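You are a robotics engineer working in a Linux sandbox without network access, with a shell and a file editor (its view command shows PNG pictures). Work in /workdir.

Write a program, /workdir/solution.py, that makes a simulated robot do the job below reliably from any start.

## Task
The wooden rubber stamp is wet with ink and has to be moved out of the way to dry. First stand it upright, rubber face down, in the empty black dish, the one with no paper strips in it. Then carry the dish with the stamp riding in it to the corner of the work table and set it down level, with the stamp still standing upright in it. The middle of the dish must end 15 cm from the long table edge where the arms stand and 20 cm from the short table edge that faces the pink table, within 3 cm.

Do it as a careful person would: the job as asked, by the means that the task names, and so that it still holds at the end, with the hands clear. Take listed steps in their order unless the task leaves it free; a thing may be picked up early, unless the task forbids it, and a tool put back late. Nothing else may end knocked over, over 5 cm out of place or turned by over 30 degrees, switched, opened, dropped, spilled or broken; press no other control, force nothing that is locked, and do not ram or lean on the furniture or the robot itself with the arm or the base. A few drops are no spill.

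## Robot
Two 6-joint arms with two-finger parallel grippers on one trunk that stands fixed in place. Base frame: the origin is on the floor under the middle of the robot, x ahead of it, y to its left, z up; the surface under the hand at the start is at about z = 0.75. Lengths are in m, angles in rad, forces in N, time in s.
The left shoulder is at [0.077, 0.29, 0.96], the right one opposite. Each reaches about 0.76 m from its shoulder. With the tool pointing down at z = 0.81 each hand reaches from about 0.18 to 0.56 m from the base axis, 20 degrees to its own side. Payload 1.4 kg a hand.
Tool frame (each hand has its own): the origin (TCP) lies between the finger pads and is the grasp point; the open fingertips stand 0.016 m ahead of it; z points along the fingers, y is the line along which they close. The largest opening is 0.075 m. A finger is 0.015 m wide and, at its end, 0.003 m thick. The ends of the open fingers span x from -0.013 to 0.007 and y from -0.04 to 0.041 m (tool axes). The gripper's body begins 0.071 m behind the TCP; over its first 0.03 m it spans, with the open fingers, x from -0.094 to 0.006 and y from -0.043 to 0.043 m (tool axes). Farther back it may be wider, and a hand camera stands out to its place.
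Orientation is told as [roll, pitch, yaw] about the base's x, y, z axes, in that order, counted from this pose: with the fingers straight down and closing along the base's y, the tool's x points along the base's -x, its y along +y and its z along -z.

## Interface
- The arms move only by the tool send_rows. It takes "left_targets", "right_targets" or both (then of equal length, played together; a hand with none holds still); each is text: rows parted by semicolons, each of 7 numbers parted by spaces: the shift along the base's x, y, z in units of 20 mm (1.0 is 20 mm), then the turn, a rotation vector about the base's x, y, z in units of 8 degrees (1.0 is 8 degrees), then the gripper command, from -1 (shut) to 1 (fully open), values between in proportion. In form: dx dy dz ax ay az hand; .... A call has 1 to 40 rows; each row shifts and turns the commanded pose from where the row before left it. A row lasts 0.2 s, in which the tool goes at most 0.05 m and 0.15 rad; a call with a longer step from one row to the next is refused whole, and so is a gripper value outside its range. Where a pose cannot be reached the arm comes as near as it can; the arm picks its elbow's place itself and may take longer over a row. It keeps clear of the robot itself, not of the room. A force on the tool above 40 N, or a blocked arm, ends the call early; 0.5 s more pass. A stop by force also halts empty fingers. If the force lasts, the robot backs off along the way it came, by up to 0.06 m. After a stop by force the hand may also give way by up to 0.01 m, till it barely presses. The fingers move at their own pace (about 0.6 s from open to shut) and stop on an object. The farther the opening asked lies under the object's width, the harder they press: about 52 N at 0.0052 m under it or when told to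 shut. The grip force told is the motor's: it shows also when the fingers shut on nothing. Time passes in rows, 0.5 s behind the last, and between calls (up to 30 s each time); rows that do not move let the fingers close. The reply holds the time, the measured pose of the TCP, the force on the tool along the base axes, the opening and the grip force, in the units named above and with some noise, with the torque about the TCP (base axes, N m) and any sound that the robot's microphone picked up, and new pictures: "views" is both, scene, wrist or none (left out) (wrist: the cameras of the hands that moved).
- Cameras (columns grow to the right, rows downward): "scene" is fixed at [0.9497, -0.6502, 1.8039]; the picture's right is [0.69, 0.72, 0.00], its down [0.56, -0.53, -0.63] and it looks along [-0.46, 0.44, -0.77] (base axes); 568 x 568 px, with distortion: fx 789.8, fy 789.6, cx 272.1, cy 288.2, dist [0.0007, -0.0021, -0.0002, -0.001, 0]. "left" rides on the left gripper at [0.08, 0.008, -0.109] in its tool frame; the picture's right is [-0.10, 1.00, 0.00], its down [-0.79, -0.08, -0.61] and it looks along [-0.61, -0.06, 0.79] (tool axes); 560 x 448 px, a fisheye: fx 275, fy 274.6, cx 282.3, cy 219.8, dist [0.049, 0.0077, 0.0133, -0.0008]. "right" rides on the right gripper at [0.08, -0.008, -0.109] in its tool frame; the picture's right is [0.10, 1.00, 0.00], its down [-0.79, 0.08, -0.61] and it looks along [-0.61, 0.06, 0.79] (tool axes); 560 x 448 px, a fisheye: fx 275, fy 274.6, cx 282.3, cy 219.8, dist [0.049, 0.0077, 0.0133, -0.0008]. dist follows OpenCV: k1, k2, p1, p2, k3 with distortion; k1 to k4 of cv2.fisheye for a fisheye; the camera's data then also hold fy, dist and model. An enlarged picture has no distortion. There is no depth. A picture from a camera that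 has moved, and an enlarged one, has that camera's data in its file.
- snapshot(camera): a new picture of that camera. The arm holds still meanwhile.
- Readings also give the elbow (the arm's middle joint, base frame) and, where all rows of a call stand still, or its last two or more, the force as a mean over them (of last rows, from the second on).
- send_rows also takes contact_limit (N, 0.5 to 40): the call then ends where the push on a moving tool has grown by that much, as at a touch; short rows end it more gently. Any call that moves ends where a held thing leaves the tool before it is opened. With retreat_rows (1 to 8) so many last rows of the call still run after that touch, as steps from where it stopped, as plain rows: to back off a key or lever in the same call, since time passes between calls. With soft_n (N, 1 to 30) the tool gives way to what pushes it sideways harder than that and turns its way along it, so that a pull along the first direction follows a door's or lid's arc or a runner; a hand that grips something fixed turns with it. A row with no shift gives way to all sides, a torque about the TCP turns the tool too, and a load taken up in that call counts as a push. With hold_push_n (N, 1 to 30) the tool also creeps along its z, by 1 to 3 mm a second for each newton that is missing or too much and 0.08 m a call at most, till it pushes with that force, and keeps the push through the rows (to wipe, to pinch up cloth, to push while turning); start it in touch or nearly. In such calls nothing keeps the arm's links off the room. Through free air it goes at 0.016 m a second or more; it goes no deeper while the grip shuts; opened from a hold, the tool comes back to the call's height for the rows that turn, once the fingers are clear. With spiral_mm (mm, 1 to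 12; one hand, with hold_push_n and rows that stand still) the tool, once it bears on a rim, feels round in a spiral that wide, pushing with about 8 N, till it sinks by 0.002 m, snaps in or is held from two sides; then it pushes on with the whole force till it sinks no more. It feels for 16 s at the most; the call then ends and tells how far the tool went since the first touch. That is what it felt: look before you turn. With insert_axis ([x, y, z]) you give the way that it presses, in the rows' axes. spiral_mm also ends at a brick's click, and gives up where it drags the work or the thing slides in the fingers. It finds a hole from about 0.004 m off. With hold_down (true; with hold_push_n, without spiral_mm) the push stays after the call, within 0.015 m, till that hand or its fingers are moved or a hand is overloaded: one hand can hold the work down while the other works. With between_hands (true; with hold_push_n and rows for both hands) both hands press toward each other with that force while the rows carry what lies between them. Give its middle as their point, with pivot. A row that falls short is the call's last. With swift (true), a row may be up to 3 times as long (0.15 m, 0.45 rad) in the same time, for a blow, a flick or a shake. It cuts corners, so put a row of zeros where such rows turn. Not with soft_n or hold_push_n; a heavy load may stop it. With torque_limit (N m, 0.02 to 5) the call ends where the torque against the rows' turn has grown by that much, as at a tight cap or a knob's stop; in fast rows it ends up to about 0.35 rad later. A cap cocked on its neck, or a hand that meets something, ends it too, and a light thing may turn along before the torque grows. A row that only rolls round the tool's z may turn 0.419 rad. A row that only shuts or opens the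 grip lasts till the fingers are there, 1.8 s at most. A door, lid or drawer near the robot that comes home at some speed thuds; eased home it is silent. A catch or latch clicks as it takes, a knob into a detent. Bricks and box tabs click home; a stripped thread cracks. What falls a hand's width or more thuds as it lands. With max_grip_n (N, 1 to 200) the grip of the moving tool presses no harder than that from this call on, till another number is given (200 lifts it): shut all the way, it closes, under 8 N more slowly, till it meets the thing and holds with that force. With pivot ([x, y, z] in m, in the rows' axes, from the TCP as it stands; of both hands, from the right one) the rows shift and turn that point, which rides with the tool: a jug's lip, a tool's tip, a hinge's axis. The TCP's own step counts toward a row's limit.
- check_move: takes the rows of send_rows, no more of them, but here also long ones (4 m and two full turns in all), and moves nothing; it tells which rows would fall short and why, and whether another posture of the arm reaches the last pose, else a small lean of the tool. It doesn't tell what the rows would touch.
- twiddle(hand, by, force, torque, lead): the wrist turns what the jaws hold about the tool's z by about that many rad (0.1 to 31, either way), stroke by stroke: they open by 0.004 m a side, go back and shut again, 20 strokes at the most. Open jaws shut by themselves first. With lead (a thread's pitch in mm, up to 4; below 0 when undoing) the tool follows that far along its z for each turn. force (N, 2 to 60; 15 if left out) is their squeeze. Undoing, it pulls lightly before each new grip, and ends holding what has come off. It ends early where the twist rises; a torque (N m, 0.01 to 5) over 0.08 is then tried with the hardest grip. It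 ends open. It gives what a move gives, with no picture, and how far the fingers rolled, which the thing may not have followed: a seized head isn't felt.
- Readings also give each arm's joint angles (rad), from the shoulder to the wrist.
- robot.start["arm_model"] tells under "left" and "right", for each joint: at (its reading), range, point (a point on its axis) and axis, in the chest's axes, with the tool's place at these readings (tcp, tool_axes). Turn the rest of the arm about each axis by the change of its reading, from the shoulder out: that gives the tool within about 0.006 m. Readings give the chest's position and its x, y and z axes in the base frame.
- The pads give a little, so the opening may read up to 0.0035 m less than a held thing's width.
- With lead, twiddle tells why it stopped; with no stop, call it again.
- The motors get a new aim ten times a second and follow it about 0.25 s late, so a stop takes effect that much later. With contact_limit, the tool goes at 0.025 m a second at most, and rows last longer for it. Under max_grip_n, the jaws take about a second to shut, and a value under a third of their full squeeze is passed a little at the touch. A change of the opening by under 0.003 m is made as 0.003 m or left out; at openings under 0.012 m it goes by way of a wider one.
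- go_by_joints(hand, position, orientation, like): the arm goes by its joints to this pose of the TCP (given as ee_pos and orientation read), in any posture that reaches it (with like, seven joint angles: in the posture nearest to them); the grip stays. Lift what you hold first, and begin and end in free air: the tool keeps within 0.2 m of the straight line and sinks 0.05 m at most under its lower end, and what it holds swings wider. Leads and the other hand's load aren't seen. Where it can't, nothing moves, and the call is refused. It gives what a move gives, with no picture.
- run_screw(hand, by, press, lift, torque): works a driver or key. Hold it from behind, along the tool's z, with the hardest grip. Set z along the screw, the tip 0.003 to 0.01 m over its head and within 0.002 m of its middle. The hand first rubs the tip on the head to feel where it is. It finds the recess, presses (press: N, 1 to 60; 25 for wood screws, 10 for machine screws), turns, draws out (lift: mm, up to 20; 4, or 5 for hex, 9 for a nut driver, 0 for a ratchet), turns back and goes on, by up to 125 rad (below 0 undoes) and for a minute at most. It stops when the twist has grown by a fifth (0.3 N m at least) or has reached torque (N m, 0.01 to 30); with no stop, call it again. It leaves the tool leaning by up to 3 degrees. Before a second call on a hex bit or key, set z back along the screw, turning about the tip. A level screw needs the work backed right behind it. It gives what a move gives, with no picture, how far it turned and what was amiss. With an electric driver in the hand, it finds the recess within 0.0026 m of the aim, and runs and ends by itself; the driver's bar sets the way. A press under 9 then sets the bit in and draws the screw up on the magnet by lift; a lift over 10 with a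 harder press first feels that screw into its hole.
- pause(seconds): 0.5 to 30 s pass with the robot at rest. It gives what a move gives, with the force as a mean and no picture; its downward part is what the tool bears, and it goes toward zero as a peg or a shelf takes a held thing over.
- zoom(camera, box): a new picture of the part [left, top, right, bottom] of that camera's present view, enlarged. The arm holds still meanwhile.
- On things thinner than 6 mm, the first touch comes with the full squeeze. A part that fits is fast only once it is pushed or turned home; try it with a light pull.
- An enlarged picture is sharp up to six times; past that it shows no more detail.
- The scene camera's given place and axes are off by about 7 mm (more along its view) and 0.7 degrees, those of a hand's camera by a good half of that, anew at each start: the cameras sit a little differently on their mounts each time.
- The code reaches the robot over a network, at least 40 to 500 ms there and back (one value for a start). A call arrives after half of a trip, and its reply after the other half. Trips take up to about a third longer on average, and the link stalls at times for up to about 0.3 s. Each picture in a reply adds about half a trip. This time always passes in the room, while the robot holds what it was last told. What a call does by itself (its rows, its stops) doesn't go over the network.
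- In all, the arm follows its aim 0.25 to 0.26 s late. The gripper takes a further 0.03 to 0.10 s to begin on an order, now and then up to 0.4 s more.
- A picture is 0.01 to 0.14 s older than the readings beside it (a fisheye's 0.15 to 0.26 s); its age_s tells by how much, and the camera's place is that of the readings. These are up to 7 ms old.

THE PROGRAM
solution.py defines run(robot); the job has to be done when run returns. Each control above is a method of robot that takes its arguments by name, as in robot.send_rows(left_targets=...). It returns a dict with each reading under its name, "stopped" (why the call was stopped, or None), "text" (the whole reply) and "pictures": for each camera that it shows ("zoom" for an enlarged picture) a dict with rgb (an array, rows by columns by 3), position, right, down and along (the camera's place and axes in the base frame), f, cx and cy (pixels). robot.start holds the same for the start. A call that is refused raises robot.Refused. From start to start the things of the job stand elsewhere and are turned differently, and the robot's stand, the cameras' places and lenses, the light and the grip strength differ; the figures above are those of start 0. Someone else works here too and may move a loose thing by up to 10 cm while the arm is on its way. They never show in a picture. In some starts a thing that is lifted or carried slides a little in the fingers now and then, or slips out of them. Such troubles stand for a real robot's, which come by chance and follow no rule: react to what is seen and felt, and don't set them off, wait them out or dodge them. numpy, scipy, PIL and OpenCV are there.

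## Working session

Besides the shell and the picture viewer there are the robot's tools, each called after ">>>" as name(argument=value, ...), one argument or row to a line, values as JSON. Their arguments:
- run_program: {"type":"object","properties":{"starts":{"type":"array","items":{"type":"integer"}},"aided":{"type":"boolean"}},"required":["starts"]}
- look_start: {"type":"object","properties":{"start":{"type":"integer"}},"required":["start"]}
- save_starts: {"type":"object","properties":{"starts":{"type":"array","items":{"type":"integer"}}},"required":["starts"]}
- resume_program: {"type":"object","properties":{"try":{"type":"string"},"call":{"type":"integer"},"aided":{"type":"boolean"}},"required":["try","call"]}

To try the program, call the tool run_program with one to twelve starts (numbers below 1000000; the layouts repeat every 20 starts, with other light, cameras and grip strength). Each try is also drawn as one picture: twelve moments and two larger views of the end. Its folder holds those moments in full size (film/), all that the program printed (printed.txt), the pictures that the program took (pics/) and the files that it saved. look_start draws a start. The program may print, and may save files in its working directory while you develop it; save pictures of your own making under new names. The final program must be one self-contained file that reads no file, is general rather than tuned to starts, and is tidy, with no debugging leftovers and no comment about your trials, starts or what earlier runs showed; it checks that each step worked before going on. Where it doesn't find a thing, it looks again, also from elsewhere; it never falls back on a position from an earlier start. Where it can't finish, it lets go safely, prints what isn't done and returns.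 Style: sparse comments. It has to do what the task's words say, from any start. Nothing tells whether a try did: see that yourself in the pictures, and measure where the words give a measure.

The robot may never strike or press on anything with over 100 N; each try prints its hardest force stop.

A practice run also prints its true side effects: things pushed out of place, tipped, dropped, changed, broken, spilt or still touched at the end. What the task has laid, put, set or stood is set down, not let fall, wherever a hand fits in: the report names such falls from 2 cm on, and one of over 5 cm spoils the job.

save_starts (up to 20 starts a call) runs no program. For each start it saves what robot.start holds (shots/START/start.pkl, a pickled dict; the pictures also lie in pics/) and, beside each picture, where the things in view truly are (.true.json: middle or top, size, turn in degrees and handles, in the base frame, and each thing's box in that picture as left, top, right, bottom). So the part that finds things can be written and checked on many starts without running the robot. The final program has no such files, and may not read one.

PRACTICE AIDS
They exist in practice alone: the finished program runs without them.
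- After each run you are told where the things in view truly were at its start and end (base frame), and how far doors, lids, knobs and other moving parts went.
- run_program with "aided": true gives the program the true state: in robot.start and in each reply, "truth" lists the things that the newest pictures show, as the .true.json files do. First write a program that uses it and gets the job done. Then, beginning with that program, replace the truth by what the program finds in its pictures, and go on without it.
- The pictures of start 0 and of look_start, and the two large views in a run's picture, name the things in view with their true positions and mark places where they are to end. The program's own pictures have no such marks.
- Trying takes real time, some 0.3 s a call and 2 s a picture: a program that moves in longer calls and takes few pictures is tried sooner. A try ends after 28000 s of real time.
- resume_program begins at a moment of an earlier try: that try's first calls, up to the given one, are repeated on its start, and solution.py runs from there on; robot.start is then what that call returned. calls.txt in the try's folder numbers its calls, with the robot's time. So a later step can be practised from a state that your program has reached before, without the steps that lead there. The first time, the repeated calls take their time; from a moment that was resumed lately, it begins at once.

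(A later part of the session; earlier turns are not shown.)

```bash
cd /workdir; ls; ls dev runs; wc -l dev/p*.py; cat dev/build.sh; cat dev/p1_head.py
```

```text
dev
dev_v1
pics
runs
shots
solution.py
start0
dev:
bench.py
build.sh
calib.py
debug_tail.py
final_err.py
fits.pkl
kin.py
lib.py
moved.py
p1_head.py
p2_vision.py
p3_arm.py
p4_job.py
replay.py
show.py
sol_v1_dbg.py
t1.py
t2.py
t3.py
t4.py
t5.py
util.py
v0.py
x1.py
x_common.py

runs:
002_start11
003_start11
004_start15
008_start0
009_start1
009_start10
009_start2
009_start3
009_start4
009_start5
009_start6
009_start7
009_start8
009_start9
010_start11
010_start12
010_start13
010_start14
010_start15
010_start16
010_start17
010_start18
010_start19
010_start23
010_start24
010_start25
011_start7
012_start40
012_start41
012_start42
012_start45
012_start47
012_start48
  121 dev/p1_head.py
  417 dev/p2_vision.py
  151 dev/p3_arm.py
  513 dev/p4_job.py
 1202 total
cd /workdir; cat dev/p[0-9]_*.py > solution.py
if [ "$1" = dbg ]; then cat dev/debug_tail.py >> solution.py; [ -n "$2" ] && cat "$2" >> solution.py; fi
python3 -c "import solution" && wc -l solution.py
"""Stand the rubber stamp in the empty dish, then carry the dish to the table's corner."""
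from collections import namedtuple

import cv2
import numpy as np
from scipy.ndimage import map_coordinates
from scipy.spatial.transform import Rotation

TABLE_Z = 0.75
FROM_LONG_EDGE, FROM_SHORT_EDGE = 0.15, 0.20

RIM_RADIUS, RIM_TUBE, DISH_HEIGHT, DISH_FLOOR = 0.0505, 0.0032, 0.030, 0.005
BLOCK_LENGTH, BLOCK_WIDTH, BLOCK_BOTTOM, BLOCK_TOP = 0.062, 0.030, 0.004, 0.022
NECK_PROFILE = [(0.0088, 0.022), (0.0068, 0.0474)]
KNOB_PROFILE = [(0.0068, 0.0474), (0.0143, 0.061), (0.0135, 0.0722), (0.0118, 0.0755), (0.005, 0.078)]
# Sections of a finger: z, back and front x in the tool frame, thickness.
FINGER = [(0.016, -0.0055, 0.006, 0.0027), (0.003, -0.014, 0.0066, 0.0045), (-0.012, -0.028, 0.0066, 0.0072),
          (-0.046, -0.080, 0.007, 0.024)]
FINGERTIP = np.array([0.0, 0.0, FINGER[0][0]])
CAMERA, CAMERA_RADIUS = np.array([0.08, 0.0, -0.109]), 0.03
WIDE_OPEN, PAD_SETBACK = 0.075, 0.0004

KNOB = np.array([0.0, 0.0, 0.064])
KNOB_IN_HAND, KNOB_AT_TIPS = np.array([-0.0055, 0.0, -0.003]), np.array([-0.002, 0.0, 0.006])
RIM_GRIP = np.array([-0.006, 0.0485, 0.026])  # TCP from the dish's foot: ahead, aside, up
RIM_OPENING, KNOB_OPENING = 0.020, 0.050
STAMP_ASIDE = 0.006
STAMP_LIFT, DISH_LIFT = 0.043, 0.028
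STANDING_PITCH = np.radians([-45, 55])  # the hand's limits while a stamp in it stands on the table
UPRIGHT = np.radians(12)

MAP_CELL = 0.002
BLUR = 1.5  # pixels by which a colour spreads
SURE, CERTAIN = 0.4, 0.85

UP = np.array([0.0, 0.0, 1.0])
TOOL_DOWN = np.diag([-1.0, 1.0, -1.0])

Pose = namedtuple('Pose', 'p R')
Sight = namedtuple('Sight', 'p R quality')
Scene = namedtuple('Scene', 'dish stamp goal')
Grip = namedtuple('Grip', 'cost arm yaw pitch side')


class Trouble(Exception):
    """A step has gone wrong, and the scene has to be looked at anew."""


# ---------------------------------------------------------------- geometry

def turn(vector):
    return cv2.Rodrigues(np.asarray(vector, float))[0]


def turn_between(a, b):
    return Rotation.from_matrix(b @ a.T).as_rotvec()


def unit(v):
    return v / (np.linalg.norm(v, axis=-1, keepdims=True) + 1e-12)


def heading(v):
    return np.arctan2(v[1], v[0])


def towards(angle):
    return np.array([np.cos(angle), np.sin(angle), 0.0])


def wrap(angle, period=2 * np.pi):
    return (angle + period / 2) % period - period / 2


def lean(R):
    return np.arccos(np.clip(R[2, 2], -1, 1))


def apart(a, b):
    return np.linalg.norm(a[:2] - b[:2])


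def ramp(x, low, high):
    return np.clip((x - low) / (high - low), 0, 1)


def lathe(profile):
    a = np.linspace(0, 2 * np.pi, 32, endpoint=False)
    return np.vstack([np.c_[r * np.cos(a), r * np.sin(a), np.full(len(a), z)] for r, z in profile])


def box(xs, ys, zs):
    return np.array([[x, y, z] for x in xs for y in ys for z in zs])


def placed(points, pose):
    return points @ pose.R.T + pose.p


def compose(a, b):
    return Pose(a.p + a.R @ b.p, a.R @ b.R)


def inverse(a):
    return Pose(-a.p @ a.R, a.R.T)


def shifted(pose, by):
    return Pose(pose.p + by, pose.R)


def righting(R):
    """The shortest turn that makes a frame's z axis vertical."""
    return turn(unit(np.cross(R[:, 2], UP)) * lean(R))


def hand(yaw, pitch):
    """Tool axes with the fingers down, then swung forward by pitch, facing along yaw."""
    return turn(UP * yaw) @ turn([0, -pitch, 0]) @ TOOL_DOWN
```

```bash
cd /workdir; cat dev/p2_vision.py
```

```text
# ---------------------------------------------------------------- pictures

class View:
    """A picture with its camera, and colour maps measured against the table's colour."""

    def __init__(self, picture):
        self.c = np.array(picture['position'], float)
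        u, _, vt = np.linalg.svd(np.array([picture['right'], picture['down'], picture['along']], float))
        self.R = u @ vt
        self.f = np.array([picture['f'], picture.get('fy', picture['f'])], float)
        self.mid = np.array([picture['cx'], picture['cy']], float)
        self.fisheye = picture.get('model') == 'fisheye'
        self.dist = np.array(picture.get('dist', np.zeros(5)), float)
        self.size = np.array(picture['rgb'].shape[1::-1])
        self.near = self.c[2] < TABLE_Z + 0.45
        self.covers = []

        self.rgb = cv2.GaussianBlur(picture['rgb'].astype(np.float32), (0, 0), 0.8)
        log = np.log(cv2.GaussianBlur(self.rgb, (0, 0), 0.6) + 8)
        rg, gb = log[..., 0] - log[..., 1], log[..., 1] - log[..., 2]
        orange = (rg > 0.12) & (gb > 0.25 * rg) & (gb < 1.3 * rg) & (self.rgb[..., 0] > 90)
        if orange.sum() < 100:
            orange[:] = True
        table = np.median(self.rgb[orange], axis=0)
        rg0, gb0 = np.median(rg[orange]), np.median(gb[orange])
        self.light = self.rgb.sum(2) / table.sum()
        yellowness = (self.rgb[..., 1] - self.rgb[..., 2]) / max(table[1] - table[2], 10)
        vivid = np.maximum(ramp(yellowness, 0.65, 0.95), ramp(gb - gb0, 0.08, 0.18))
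        self.wood = ramp(gb - rg - (gb0 - rg0), 0.08, 0.20) * vivid
        self.redness = (self.rgb[..., 0] - self.rgb[..., 1]) / max(table[0] - table[1], 10)
        self.black = (1 - ramp(self.redness, 0.22, 0.42)) * (1 - ramp(self.light, 0.6, 0.9))
        self.around_dish = np.minimum(self.redness + 0.3 * self.light + 0.4 * ramp(self.light, 0.6, 1.0), 0.8)
        self.table = (self.redness > 0.45) & (yellowness > 0.45) & (self.light > 0.3) & (self.wood < 0.5)

    def move(self, by):
        self.c, self.R = placed(self.c, by), self.R @ by.R.T
        self.covers = [(placed(hull, by), margin) for hull, margin in self.covers]

    def local(self, points):
        return (points - self.c) @ self.R.T

    def bend(self, angle):
        k, a2 = self.dist, angle * angle
        return angle * (1 + a2 * (k[0] + a2 * (k[1] + a2 * (k[2] + a2 * k[3]))))

    def project(self, points):
        q = self.local(points)
        if self.fisheye:
            r = np.hypot(q[..., 0], q[..., 1]) + 1e-12
            xy = q[..., :2] * (self.bend(np.arctan2(r, q[..., 2])) / r)[..., None]
        else:
            z = np.maximum(q[..., 2], 1e-3)
            x, y = q[..., 0] / z, q[..., 1] / z
            k1, k2, p1, p2, k3 = self.dist
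            r2 = x * x + y * y
            g = 1 + r2 * (k1 + r2 * (k2 + r2 * k3))
            xy = np.stack([x * g + 2 * p1 * x * y + p2 * (r2 + 2 * x * x),
                           y * g + p1 * (r2 + 2 * y * y) + 2 * p2 * x * y], -1)
        return xy * self.f + self.mid

    def ray(self, pixels):
        xy = (np.asarray(pixels, float) - self.mid) / self.f
        r = np.linalg.norm(xy, axis=-1, keepdims=True) + 1e-12
        angles = np.linspace(0, 1.5, 300)
        a = np.interp(r, self.bend(angles), angles) if self.fisheye else np.arctan(r)
        return np.concatenate([xy / r * np.sin(a), np.cos(a)], -1) @ self.R

    def at_height(self, pixels, z):
        d = self.ray(pixels)
        return self.c + d * (z - self.c[2]) / np.minimum(d[..., 2:], -1e-3)

    def scale(self, point):
        """Pixels to the metre at a point."""
        return self.f[0] / np.linalg.norm(point - self.c)

    def shows(self, pixels, margin=3):
        ok = np.all((pixels > margin) & (pixels < self.size - 1 - margin), -1)
        return ok & (np.linalg.norm(pixels - self.mid, axis=-1) < 1.12 * self.f[0]) if self.fisheye else ok

    def sample(self, image, pixels):
        return map_coordinates(image, [pixels[..., 1], pixels[..., 0]], order=1, mode='nearest')

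    def flat(self, points):
        q = self.local(points)
        return q[:, :2] / np.maximum(q[:, 2:], 1e-3)

    def hull(self, points):
        return points[cv2.convexHull(self.flat(points).astype(np.float32), returnPoints=False)[:, 0]]

    def within(self, points, hull, margin=0.0):
        """Which points appear inside a hull's outline, widened by a margin in metres."""
        corners = self.flat(hull)
        edge = unit(np.roll(corners, -1, 0) - corners)
        d = self.flat(points)[:, None] - corners
        depth = (edge[:, 0] * d[..., 1] - edge[:, 1] * d[..., 0]).min(1)
        return depth > -margin / np.linalg.norm(hull.mean(0) - self.c)

    def trace(self, hull, hiders=(), step=0.0015):
        """Evenly spaced points round a hull's outline, and the outline's direction at each."""
        edge = np.roll(hull, -1, 0) - hull
        length = np.linalg.norm(np.cross(edge, unit(hull - self.c)), axis=1) + 1e-9
        ends = np.r_[0, np.cumsum(length)]
        s = np.arange(step / 2, ends[-1], step)
        k = np.searchsorted(ends, s) - 1
        points = hull[k] + edge[k] * ((s - ends[k]) / length[k])[:, None]
        keep = np.ones(len(points), bool)
        for other in hiders:
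            keep &= ~self.within(points, other, 0.0008)
        return points[keep], edge[k][keep]

    def visible(self, points, directions, hiders=()):
        """The points that nothing covers, their pixels and their outward normals."""
        pixels = self.project(points)
        along = unit(self.project(points + 1e-4 * unit(directions)) - pixels)
        keep = self.shows(pixels)
        for hull, margin in list(self.covers) + list(hiders):
            keep &= ~self.within(points, hull, margin)
        return points[keep], pixels[keep], np.c_[along[:, 1], -along[:, 0]][keep]


def joined(*traces):
    return tuple(np.vstack(part) for part in zip(*traces))


class Stamp:
    block = box((-BLOCK_LENGTH / 2, BLOCK_LENGTH / 2), (-BLOCK_WIDTH / 2, BLOCK_WIDTH / 2), (BLOCK_BOTTOM, BLOCK_TOP))
    neck, knob = lathe(NECK_PROFILE), lathe(KNOB_PROFILE)
    surface = np.vstack([knob, box(np.linspace(-0.5, 0.5, 17) * BLOCK_LENGTH, np.linspace(-0.5, 0.5, 9) * BLOCK_WIDTH,
                                   (0.0, BLOCK_TOP))])
    middle = 0.035
    standing = [turn(UP * yaw) for yaw in np.radians(np.arange(0, 180, 15))]
    fallen = [Rotation.from_euler('zyz', [roll, tilt, yaw], degrees=True).as_matrix()
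              for roll, tilts in ((0, (30, 55, 112)), (90, (35, 62, 90)), (45, (55,)), (135, (55,)))
              for tilt in tilts for yaw in range(0, 360, 15)]

    def hulls(self, view, pose):
        """The outlines of the block, of its upper face, of the neck and of the knob."""
        axis = np.abs(pose.R[2]).argmax()
        spokes = self.block - self.block.mean(0)
        face = (self.block - 0.0004 * np.sign(spokes))[spokes[:, axis] * pose.R[2, axis] > 0]
        return [view.hull(placed(part, pose)) for part in (self.block, face, self.neck, self.knob)]

    def traces(self, view, pose, hulls):
        block, face, neck, knob = hulls
        if (view.c - pose.p) @ pose.R[:, 2] > BLOCK_TOP:
            return view.trace(face, [neck, knob]), view.trace(neck, [knob]), view.trace(knob)
        return view.trace(face), view.trace(neck, [block, knob]), view.trace(knob, [block])

    def edges(self, view, pose):
        face, neck, knob = self.traces(view, pose, self.hulls(view, pose))
        sides = np.abs(unit(neck[1]) @ pose.R[:, 2]) > 0.8
        free = (knob[0] - pose.p) @ pose.R[:, 2] > KNOB_PROFILE[0][1] + 0.001
        return view.visible(*joined(face, [part[sides] for part in neck], [part[free] for part in knob]))

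    def hiders(self, view, pose):
        return [(hull, 0.002) for hull in self.hulls(view, pose)] if pose else []

    def probes(self, view, pose, gap):
        block, _, neck, knob = hulls = self.hulls(view, pose)
        outline = view.trace(block, [neck, knob]), view.trace(neck, [block, knob]), view.trace(knob, [block, neck])
        _, inner, n_in = view.visible(*joined(*self.traces(view, pose, hulls)))
        _, outer, n_out = view.visible(*joined(*outline))
        return (view.wood, inner - gap * n_in), (1 - view.wood, outer + (gap + BLUR) * n_out)

    def contrast(self, view, lines):
        profile = np.stack([view.sample(view.rgb[..., k], lines) for k in range(3)], -1)
        wood = view.sample(view.wood, lines)
        step = np.linalg.norm(profile[:, :-4] - profile[:, 4:], axis=-1) / 100
        return step * (0.2 + 0.8 * np.maximum(wood[:, :-4], wood[:, 4:]))


class Dish:
    surface = lathe([(RIM_RADIUS, z) for z in np.linspace(0, DISH_HEIGHT, 6)])
    middle = DISH_HEIGHT

    def __init__(self, hiders=()):
        self.hiders = hiders

    def edges(self, view, pose):
        # The glossy rim stops mirroring the table where its reflected ray turns level.
        a = np.linspace(0, 2 * np.pi, 120, endpoint=False)
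        out = np.c_[np.cos(a), np.sin(a), 0 * a]
        core = out * RIM_RADIUS + UP * (DISH_HEIGHT - RIM_TUBE)
        sight = (view.c - pose.p) @ pose.R - core
        rise = np.arctan2(sight[:, 2], (sight * out).sum(1))[:, None] / 2
        points = core + RIM_TUBE * (out * np.cos(rise) + UP * np.sin(rise))
        return view.visible(placed(points, pose), np.cross(out, UP) @ pose.R.T, self.hiders)

    def probes(self, view, pose, gap):
        _, pixels, normals = self.edges(view, pose)
        return (view.black, pixels - 1.5 * gap * normals), (1 - view.black, pixels + 1.5 * gap * normals)

    def contrast(self, view, lines):
        profile = view.sample(view.around_dish, lines)
        return profile[:, 4:] - profile[:, :-4]


class Fingertips:
    middle = 0.0

    def __init__(self, width):
        self.parts = [finger(width, side, FINGER[:3]) for side in (-1, 1)]

    def edges(self, view, pose):
        X, T = joined(*(view.trace(view.hull(placed(part, pose)), step=0.0007) for part in self.parts))
        low = (X - pose.p) @ pose.R[:, 2] > FINGER[2][0] + 0.004
        return view.visible(X[low], T[low])

    def probes(self, view, pose, gap):
        _, pixels, normals = self.edges(view, pose)
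        bright = ramp(view.light, 0.35, 0.6)
        return (1 - bright, pixels - 0.6 * gap * normals), (bright, pixels + gap * normals)

    def contrast(self, view, lines):
        profile = view.sample(view.light, lines)
        return (profile[:, 4:] - profile[:, :-4]) / 2


def lowest(stamp):
    return placed(Stamp.surface, stamp)[:, 2].min()


def finger(width, side, sections):
    face = width / 2 + PAD_SETBACK
    return np.vstack([box((back, front), (side * face, side * (face + thickness)), (z,))
                      for z, back, front, thickness in sections])


def match(view, shape, pose, shifts=np.zeros((1, 2)), gap=None):
    """How well the colours just inside and outside the outline agree with it, 1 at best."""
    gap = gap or max(1.2, 0.0012 * view.scale(pose.p))
    total = np.full(len(shifts), -1.0)
    for image, pixels in shape.probes(view, pose, gap):
        if len(pixels) < 25:
            return np.zeros(len(shifts))
        at = np.clip(np.rint(pixels[None] + shifts[:, None]), 0, view.size - 1).astype(int)
        total += image[at[..., 1], at[..., 0]].mean(1)
    return total


def slide(view, shape, pose, reach):
    """Shift a pose across the picture to its best match."""
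    middle = pose.p + shape.middle * pose.R[:, 2]
    step = max(1.0, 0.0015 * view.scale(middle))
    s = np.arange(-round(reach / 0.0015), round(reach / 0.0015) + 1) * step
    shifts = np.stack(np.meshgrid(s, s), -1).reshape(-1, 2)
    scores = match(view, shape, pose, shifts, 1.2 * step)
    best = scores.argmax()
    moved = view.c + view.ray(view.project(middle) + shifts[best]) * np.linalg.norm(middle - view.c)
    return Sight(pose.p + moved - middle, pose.R, scores[best])


def refine(view, shape, pose, sigma, prior=None):
    """Pull the outline onto the picture's edges; sigma is the trust in the prior's place and turn."""
    prior = prior or pose
    p, R = pose.p, pose.R
    stiffness = 1 / np.square(sigma)
    for size in (0.003, 0.003, 0.002, 0.002, 0.0015, 0.0015, 0.0012):
        points, pixels, normals = shape.edges(view, Pose(p, R))
        if len(points) < 20:
            return Sight(p, R, 0.0)
        reach = max(2.0, np.round(size * view.scale(p)))
        s = np.arange(-reach - 1.5, reach + 1.6, 0.5)
        response = shape.contrast(view, pixels[:, None] + normals[:, None] * s[:, None])
        s = s[2:-2]
        k = (response * np.exp(-0.5 * (s / reach) ** 2))[:, 1:-1].argmax(1) + 1
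        before, peak, after = (response[np.arange(len(k)), k + i] for i in (-1, 0, 1))
        miss = s[k] + 0.5 * np.clip(0.5 * (before - after) / np.minimum(before - 2 * peak + after, -1e-9), -1, 1)
        strength = ramp(peak, 0.04, 0.16)

        motions = list(np.eye(3)) + [np.cross(axis, points - p) for axis in np.eye(3)]
        J = np.stack([((view.project(points + 1e-5 * m) - pixels) * normals).sum(1) / 1e-5 for m in motions], 1)
        pull = stiffness * np.r_[prior.p - p, turn_between(R, prior.R)]
        x = np.zeros(6)
        for _ in range(4):
            w = strength / (1 + ((miss - J @ x) / (0.25 * reach)) ** 2) / (0.6 * reach) ** 2
            x = np.linalg.solve((J.T * w) @ J + np.diag(stiffness), (J.T * w) @ miss + pull)
        p, R = p + x[:3], turn(x[3:]) @ R
    refine.info = dict(px=pixels, n=normals, d=miss - J @ x, dd=miss, w=strength, J=J, X=points)
    return Sight(p, R, match(view, shape, Pose(p, R))[0])


def locate(view, shape, guesses, reach, depths=(1.0,), sigma=(0.05, 0.05, 0.03, 0.1, 0.1, 1.0), tries=3):
    """The best fit near any of the guessed poses, each tried at several distances from the camera."""
    rough = []
    for guess in guesses:
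        sight = guess.p + shape.middle * guess.R[:, 2] - view.c
        rough += [slide(view, shape, Pose(guess.p + (k - 1) * sight, guess.R), reach) for k in depths]
    rough.sort(key=lambda s: -s.quality)
    return max((refine(view, shape, s, sigma) for s in rough[:tries] + guesses[:1]), key=lambda s: s.quality)


def from_above(view, image, z):
    """A picture laid flat on the plane at height z, over the part of the room near the arms."""
    x, y = np.meshgrid(np.arange(0.15, 0.95, MAP_CELL), np.arange(-0.70, 0.75, MAP_CELL), indexing='ij')
    points = np.stack([x, y, np.full(x.shape, z)], -1)
    pixels = view.project(points).astype(np.float32)
    shown = view.shows(pixels) & (view.local(points)[..., 2] > 0.03)
    return cv2.remap(image.astype(np.float32), pixels, None, cv2.INTER_LINEAR) * shown, shown, points


def holds_paper(view, dish):
    """Paper strips show as thin white lines that run across a dish's rim."""
    a = np.linspace(0, 2 * np.pi, 360, endpoint=False)
    radii = RIM_RADIUS + np.linspace(-0.012, 0.012, 9)
    rings = dish.p + UP * DISH_HEIGHT + radii[:, None, None] * np.c_[np.cos(a), np.sin(a), 0 * a]
    white = ramp(view.light, 0.9, 1.1) * (view.redness < 0.35) * (view.wood < 0.3)
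    crossing = view.sample(white, view.project(rings)) > 0.5
    return crossing.any(1).all()


def find_dish(view, shape):
    black, shown, points = from_above(view, view.black, TABLE_Z + DISH_HEIGHT)
    r = MAP_CELL * np.hypot(*np.mgrid[-36:37, -36:37])
    score = np.zeros(black.shape, np.float32)
    for radius in np.array([0.92, 1.0, 1.08]) * (RIM_RADIUS + RIM_TUBE):
        inner, outer = ((np.abs(r - radius - d) < 0.003).astype(np.float32) for d in (-0.005, 0.005))
        score = np.maximum(score, cv2.filter2D(black, -1, inner / inner.sum())
                           + cv2.filter2D(shown - black, -1, outer / outer.sum()) - 1)
    found = []
    for _ in range(3):
        at = np.unravel_index(score.argmax(), score.shape)
        if score[at] < 0.25:
            break
        score[np.linalg.norm(points - points[at], axis=-1) < 0.06] = 0
        dish = locate(view, shape, [Pose(points[at] - UP * DISH_HEIGHT, np.eye(3))], 0.009, (0.92, 0.96, 1.0, 1.04, 1.08))
        if dish.quality > SURE and abs(dish.p[2] - TABLE_Z) < 0.08 and not holds_paper(view, dish):
            found.append(dish)
    return max(found, key=lambda s: s.quality, default=None)


def wood_patches(view):
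    """Where on the table there is a patch of wood colour about as large as the stamp."""
    mask = cv2.morphologyEx((view.wood > 0.5).astype(np.uint8), cv2.MORPH_OPEN, np.ones((3, 3)))
    _, _, stats, middles = cv2.connectedComponentsWithStats(cv2.morphologyEx(mask, cv2.MORPH_CLOSE, np.ones((5, 5))))
    patches = []
    for area, middle in zip(stats[1:, cv2.CC_STAT_AREA], middles[1:]):
        point = view.at_height(middle, TABLE_Z + Stamp.middle)
        size = area / view.scale(point) ** 2
        if 0.0005 < size < 0.005 and 0.2 < point[0] < 0.75 and abs(point[1]) < 0.7:
            patches.append((size, middle))
    return [middle for _, middle in sorted(patches, key=lambda s: abs(s[0] - 0.002))[:3]]


def find_stamp(view):
    found = []
    for pixel in wood_patches(view):
        middle = view.at_height(pixel, TABLE_Z + Stamp.middle)
        depths = (0.92, 1.0, 1.08) if view.near else (1.0,)
        for turns, doubt in ((Stamp.standing, 0.0), (Stamp.fallen, 0.06)):
            guesses = [Pose(middle - Stamp.middle * R[:, 2], R) for R in turns]
            stamp = locate(view, Stamp(), guesses, 0.015, depths, tries=3 + len(turns) // 30)
            found.append(stamp._replace(quality=stamp.quality - doubt))
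            if stamp.quality > CERTAIN:
                return stamp
    return max((s for s in found if s.quality > SURE), key=lambda s: s.quality, default=None)


def bare_spots(view):
    """Places on the table with nothing near them."""
    table, _, points = from_above(view, view.table, TABLE_Z)
    gap = MAP_CELL * cv2.distanceTransform((cv2.blur(table, (3, 3)) > 0.5).astype(np.uint8), cv2.DIST_L2, 5)
    return list(points[::15, ::15][gap[::15, ::15] > 0.06])


def table_edge(view, border, facing, inside, outward):
    """The line (normal, offset) through most border points that has the table top on one side."""
    border = border[facing @ outward[:2] > 0.85]
    votes, line = 0.06 / MAP_CELL, None
    for angle in heading(outward) + np.radians(np.arange(-20, 20.1, 0.5)):
        normal = towards(angle)[:2]
        d = border @ normal
        offsets = np.percentile(inside @ normal, 98) + np.arange(0, 0.12, MAP_CELL)
        near = np.abs(d - offsets[:, None]) < 0.003
        k = near.sum(1).argmax()
        if near[k].sum() > votes:
            votes, line = near[k].sum(), (normal, border[near[k]])
    if line is None:
        return None

    # The top ends where its brightness first falls off; the shaded side may show beyond.
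    normal, points = line
    s = np.arange(-0.03, 0.012, 0.001)
    across = points[:, None] + s[:, None] * normal
    pixels = view.project(np.concatenate([across, np.full(across.shape[:2] + (1,), TABLE_Z)], -1))
    profile = view.sample(np.minimum(view.light, view.redness), pixels)
    fall = profile[:, :-4] - profile[:, 4:]
    usual = np.median(fall, axis=0)
    first = np.argmax(usual > 0.4 * usual.max())
    points = points + s[2 + first + fall[:, first:first + 7].argmax(1), None] * normal
    dx, dy, x, y = cv2.fitLine(points.astype(np.float32), cv2.DIST_HUBER, 0.001, 1e-4, 1e-4)[:, 0]
    normal = np.array([dy, -dx]) * np.sign(np.array([dy, -dx]) @ normal)
    return normal, normal @ [x, y]


def find_goal(view):
    """The dish's place, from the edge at the arms and the short edge at the pink table on their right."""
    table, shown, points = from_above(view, view.table, TABLE_Z)
    mask = cv2.morphologyEx((table > 0.5).astype(np.uint8), cv2.MORPH_OPEN, np.ones((7, 7)))
    count, labels, stats, _ = cv2.connectedComponentsWithStats(mask)
    if count < 2:
        return None
    mask = (labels == 1 + stats[1:, cv2.CC_STAT_AREA].argmax()).astype(np.uint8)
    at = (mask > cv2.erode(mask, np.ones((3, 3)))) & (cv2.erode(shown.astype(np.uint8), np.ones((7, 7))) > 0)
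    border = points[at]
    facing = -unit(np.stack(np.gradient(cv2.GaussianBlur(mask.astype(np.float32), (0, 0), 2)), -1)[at])
    free = border[:, 0] < 0.75
    for hull, _ in view.covers:
        free &= ~view.within(border, hull, 0.015)
    edges = [table_edge(view, border[free, :2], facing[free], points[mask > 0][::5, :2], outward)
             for outward in (towards(np.pi), towards(-np.pi / 2))]
    if any(edge is None for edge in edges) or abs(edges[0][0] @ edges[1][0]) > 0.1:
        return None
    normals, offsets = (np.array(part) for part in zip(*edges))
    return np.r_[np.linalg.solve(normals, offsets - [FROM_LONG_EDGE, FROM_SHORT_EDGE]), TABLE_Z]
```

```bash
cd /workdir; cat dev/p3_arm.py
```

```text
# ---------------------------------------------------------------- arms

class Arm:
    """One arm. Its poses are the motors' readings, turned by the skew that its camera has seen."""

    def __init__(self, robot, name):
        self.robot, self.name, self.reading = robot, name, robot.start
        model = robot.start['arm_model'][name]
        chest = Pose(np.array(robot.start['chest position']), np.array(robot.start['chest axes']).T)
        self.joints = [i for i, axis in enumerate(model['axis']) if np.any(axis)]
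        self.at, self.limits, points, axes = (np.array(model[k])[self.joints] for k in ('at', 'range', 'point', 'axis'))
        self.points, self.axes = placed(points, chest), unit(axes @ chest.R.T)
        self.tool = compose(chest, Pose(np.array(model['tcp']), np.array(model['tool_axes']).T))
        self.shoulder = self.points[0]
        self.opening = WIDE_OPEN
        self.skew = np.zeros(3)
        self.mount, self.mount_quality = np.zeros(3), 0.5

    def chain(self, q):
        link, points, axes = Pose(np.zeros(3), np.eye(3)), [], []
        for point, axis, angle in zip(self.points, self.axes, q - self.at):
            points.append(placed(point, link))
            axes.append(link.R @ axis)
            R = turn(axis * angle)
            link = compose(link, Pose(point - R @ point, R))
        return compose(link, self.tool), np.array(points), np.array(axes)

    def strain(self, pose):
        """How awkward a tool pose is for this arm; infinite where it has no reach to spare."""
        if apart(pose.p, self.shoulder) > 0.70:
            return np.inf
        q = np.array([self.azimuth(pose.p) * self.axes[0, 2], 0.9, 1.3, 0.7, 1.57, 0.0])
        for _ in range(14):
            tool, points, axes = self.chain(q)
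            miss = np.r_[pose.p - tool.p, 0.2 * turn_between(tool.R, pose.R)]
            if np.linalg.norm(miss) < 0.001:
                break
            J = np.vstack([np.cross(axes, tool.p - points).T, 0.2 * axes.T])
            step = np.linalg.solve(J.T @ J + 1e-5 * np.eye(6), J.T @ miss)
            q = np.clip(q + step * min(1, 0.6 / np.abs(step).max()), self.limits[:, 0] + 0.15, self.limits[:, 1] - 0.15)
        elbow, swing, roll = q[2], q[4] - np.pi / 2, q[5]
        if np.linalg.norm(miss) > 0.001 or elbow < 0.65:
            return np.inf
        return 6 * max(0, 1.2 - elbow) ** 2 + swing ** 2 + 0.5 * roll ** 2

    def links(self):
        tool, points, _ = self.chain(np.array(self.reading[self.name + '_joint angles'])[self.joints])
        ends = np.vstack([points, tool.p, placed(CAMERA, tool)])
        ball = 0.06 * unit(box((-1, 0, 1), (-1, 0, 1), (-1, 0, 1)))
        return [np.vstack([a + ball, b + ball]) for a, b in zip(ends, ends[1:])]

    def azimuth(self, point):
        return heading(point - self.shoulder)

    def skew_at(self, point):
        return turn(turn(UP * self.azimuth(point)) @ self.skew)

    @property
    def pose(self):
        p = np.array(self.reading[self.name + '_ee_pos'])
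        R = Rotation.from_euler('xyz', self.reading[self.name + '_orientation']).as_matrix() @ TOOL_DOWN
        return Pose(p, self.skew_at(p) @ R)

    @property
    def width(self):
        return self.reading[self.name + '_gripper_width']

    @property
    def holding(self):
        return self.opening == 0 and self.width > 0.0025

    def send(self, steps, **options):
        grip = 2 * self.opening / WIDE_OPEN - 1
        rows = [np.r_[step[:3] / 0.02, step[3:] / np.radians(8), grip] for step in steps]
        text = ';'.join(' '.join(f'{x:.4f}' for x in row) for row in rows)
        self.reading = self.robot.send_rows(**{self.name + '_targets': text}, **options)
        if self.reading['stopped']:
            raise Trouble(f"the {self.name} arm {self.reading['stopped']}")

    def nudge(self, shift, spin=np.zeros(3), speed=0.05):
        count = int(min(38, 1 + max(np.linalg.norm(shift) / (0.2 * speed), np.linalg.norm(spin) / 0.08)))
        t = np.linspace(0, 1, count + 1)
        self.send([part * np.r_[shift, spin] for part in np.diff(t * t * (3 - 2 * t))] + [np.zeros(6)])

    def move(self, goal, speed=0.05, within=None):
        """Go straight to a pose; with a tolerance, go on till the soft joints have got there."""
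        for _ in range(5 if within else 1):
            now = self.pose
            spin = turn_between(self.skew_at(now.p).T @ now.R, self.skew_at(goal.p).T @ goal.R)
            self.nudge(goal.p - now.p, spin, speed)
            if within and np.linalg.norm(goal.p - self.pose.p) < within:
                break
        if within and np.linalg.norm(goal.p - self.pose.p) > within + 0.01:
            raise Trouble(f'the {self.name} hand does not get where it should')

    def set_opening(self, opening, **options):
        self.opening = opening
        self.send([np.zeros(6)] * 4, **options)

    def lower(self, gap, give=0.006):
        """Lower a held thing that is about gap above its support, till the arm no longer follows."""
        start = self.pose.p
        lag = 0.0
        for _ in range(int((gap + 0.06) / 0.003)):
            before = self.pose.p[2]
            self.nudge(-0.003 * UP)
            lag = max(0.0, lag + 0.003 - (before - self.pose.p[2]))
            left = gap - (start[2] - self.pose.p[2])
            if lag > give + 2 * max(0.0, left):
                return
        raise Trouble('the support is not felt')

    def rise(self, z):
        now = self.pose
        if now.p[2] < z:
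            self.move(shifted(now, UP * (z - now.p[2])))

    def park(self):
        outward = np.sign(self.shoulder[1]) * 0.55
        goal = Pose(np.r_[(self.shoulder + 0.26 * towards(outward))[:2], TABLE_Z + 0.22], hand(outward / 2, 0.15))
        if np.linalg.norm(goal.p - self.pose.p) > 0.03:
            self.rise(TABLE_Z + 0.12)
            self.move(goal, 0.15)

    def look(self):
        view = View(self.robot.snapshot(camera=self.name)['pictures'][self.name])
        tool = self.pose
        skew = self.skew_at(tool.p)
        view.move(Pose(tool.p - skew @ tool.p, skew))
        if self.mount_quality < 0.9 and self.width > 0.07:
            tips = locate(view, Fingertips(self.width), [tool], 0.012, (0.94, 1.0, 1.06), [0.01] * 3 + [0.002] * 3)
            if tips.quality > self.mount_quality and np.linalg.norm(tips.p - tool.p) < 0.02:
                self.mount, self.mount_quality = (tool.p - tips.p) @ tool.R, tips.quality
        view.c = view.c + tool.R @ self.mount
        parts = [finger(self.width, side, FINGER[k:k + 2]) for side in (-1, 1) for k in range(3)]
        parts.append(box((-0.094, 0.008), (-0.07, 0.07), (-0.046, -0.12)))
        view.covers = [(view.hull(placed(part, tool)), 0.002) for part in parts]
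        return view

    def level_by(self, view, thing):
        """Take a standing thing's axis for the true vertical. Returns the turn that this gives to all in view."""
        R, at = righting(thing.R), self.pose.p
        skew = turn(UP * -self.azimuth(at)) @ turn_between(np.eye(3), R @ self.skew_at(at))
        if np.linalg.norm(skew) > 0.2:
            raise Trouble('a thing that should stand flat is tilted')
        self.skew = skew * [1, 1, 0]
        change = Pose(at - R @ at, R)
        view.move(change)
        return change
```

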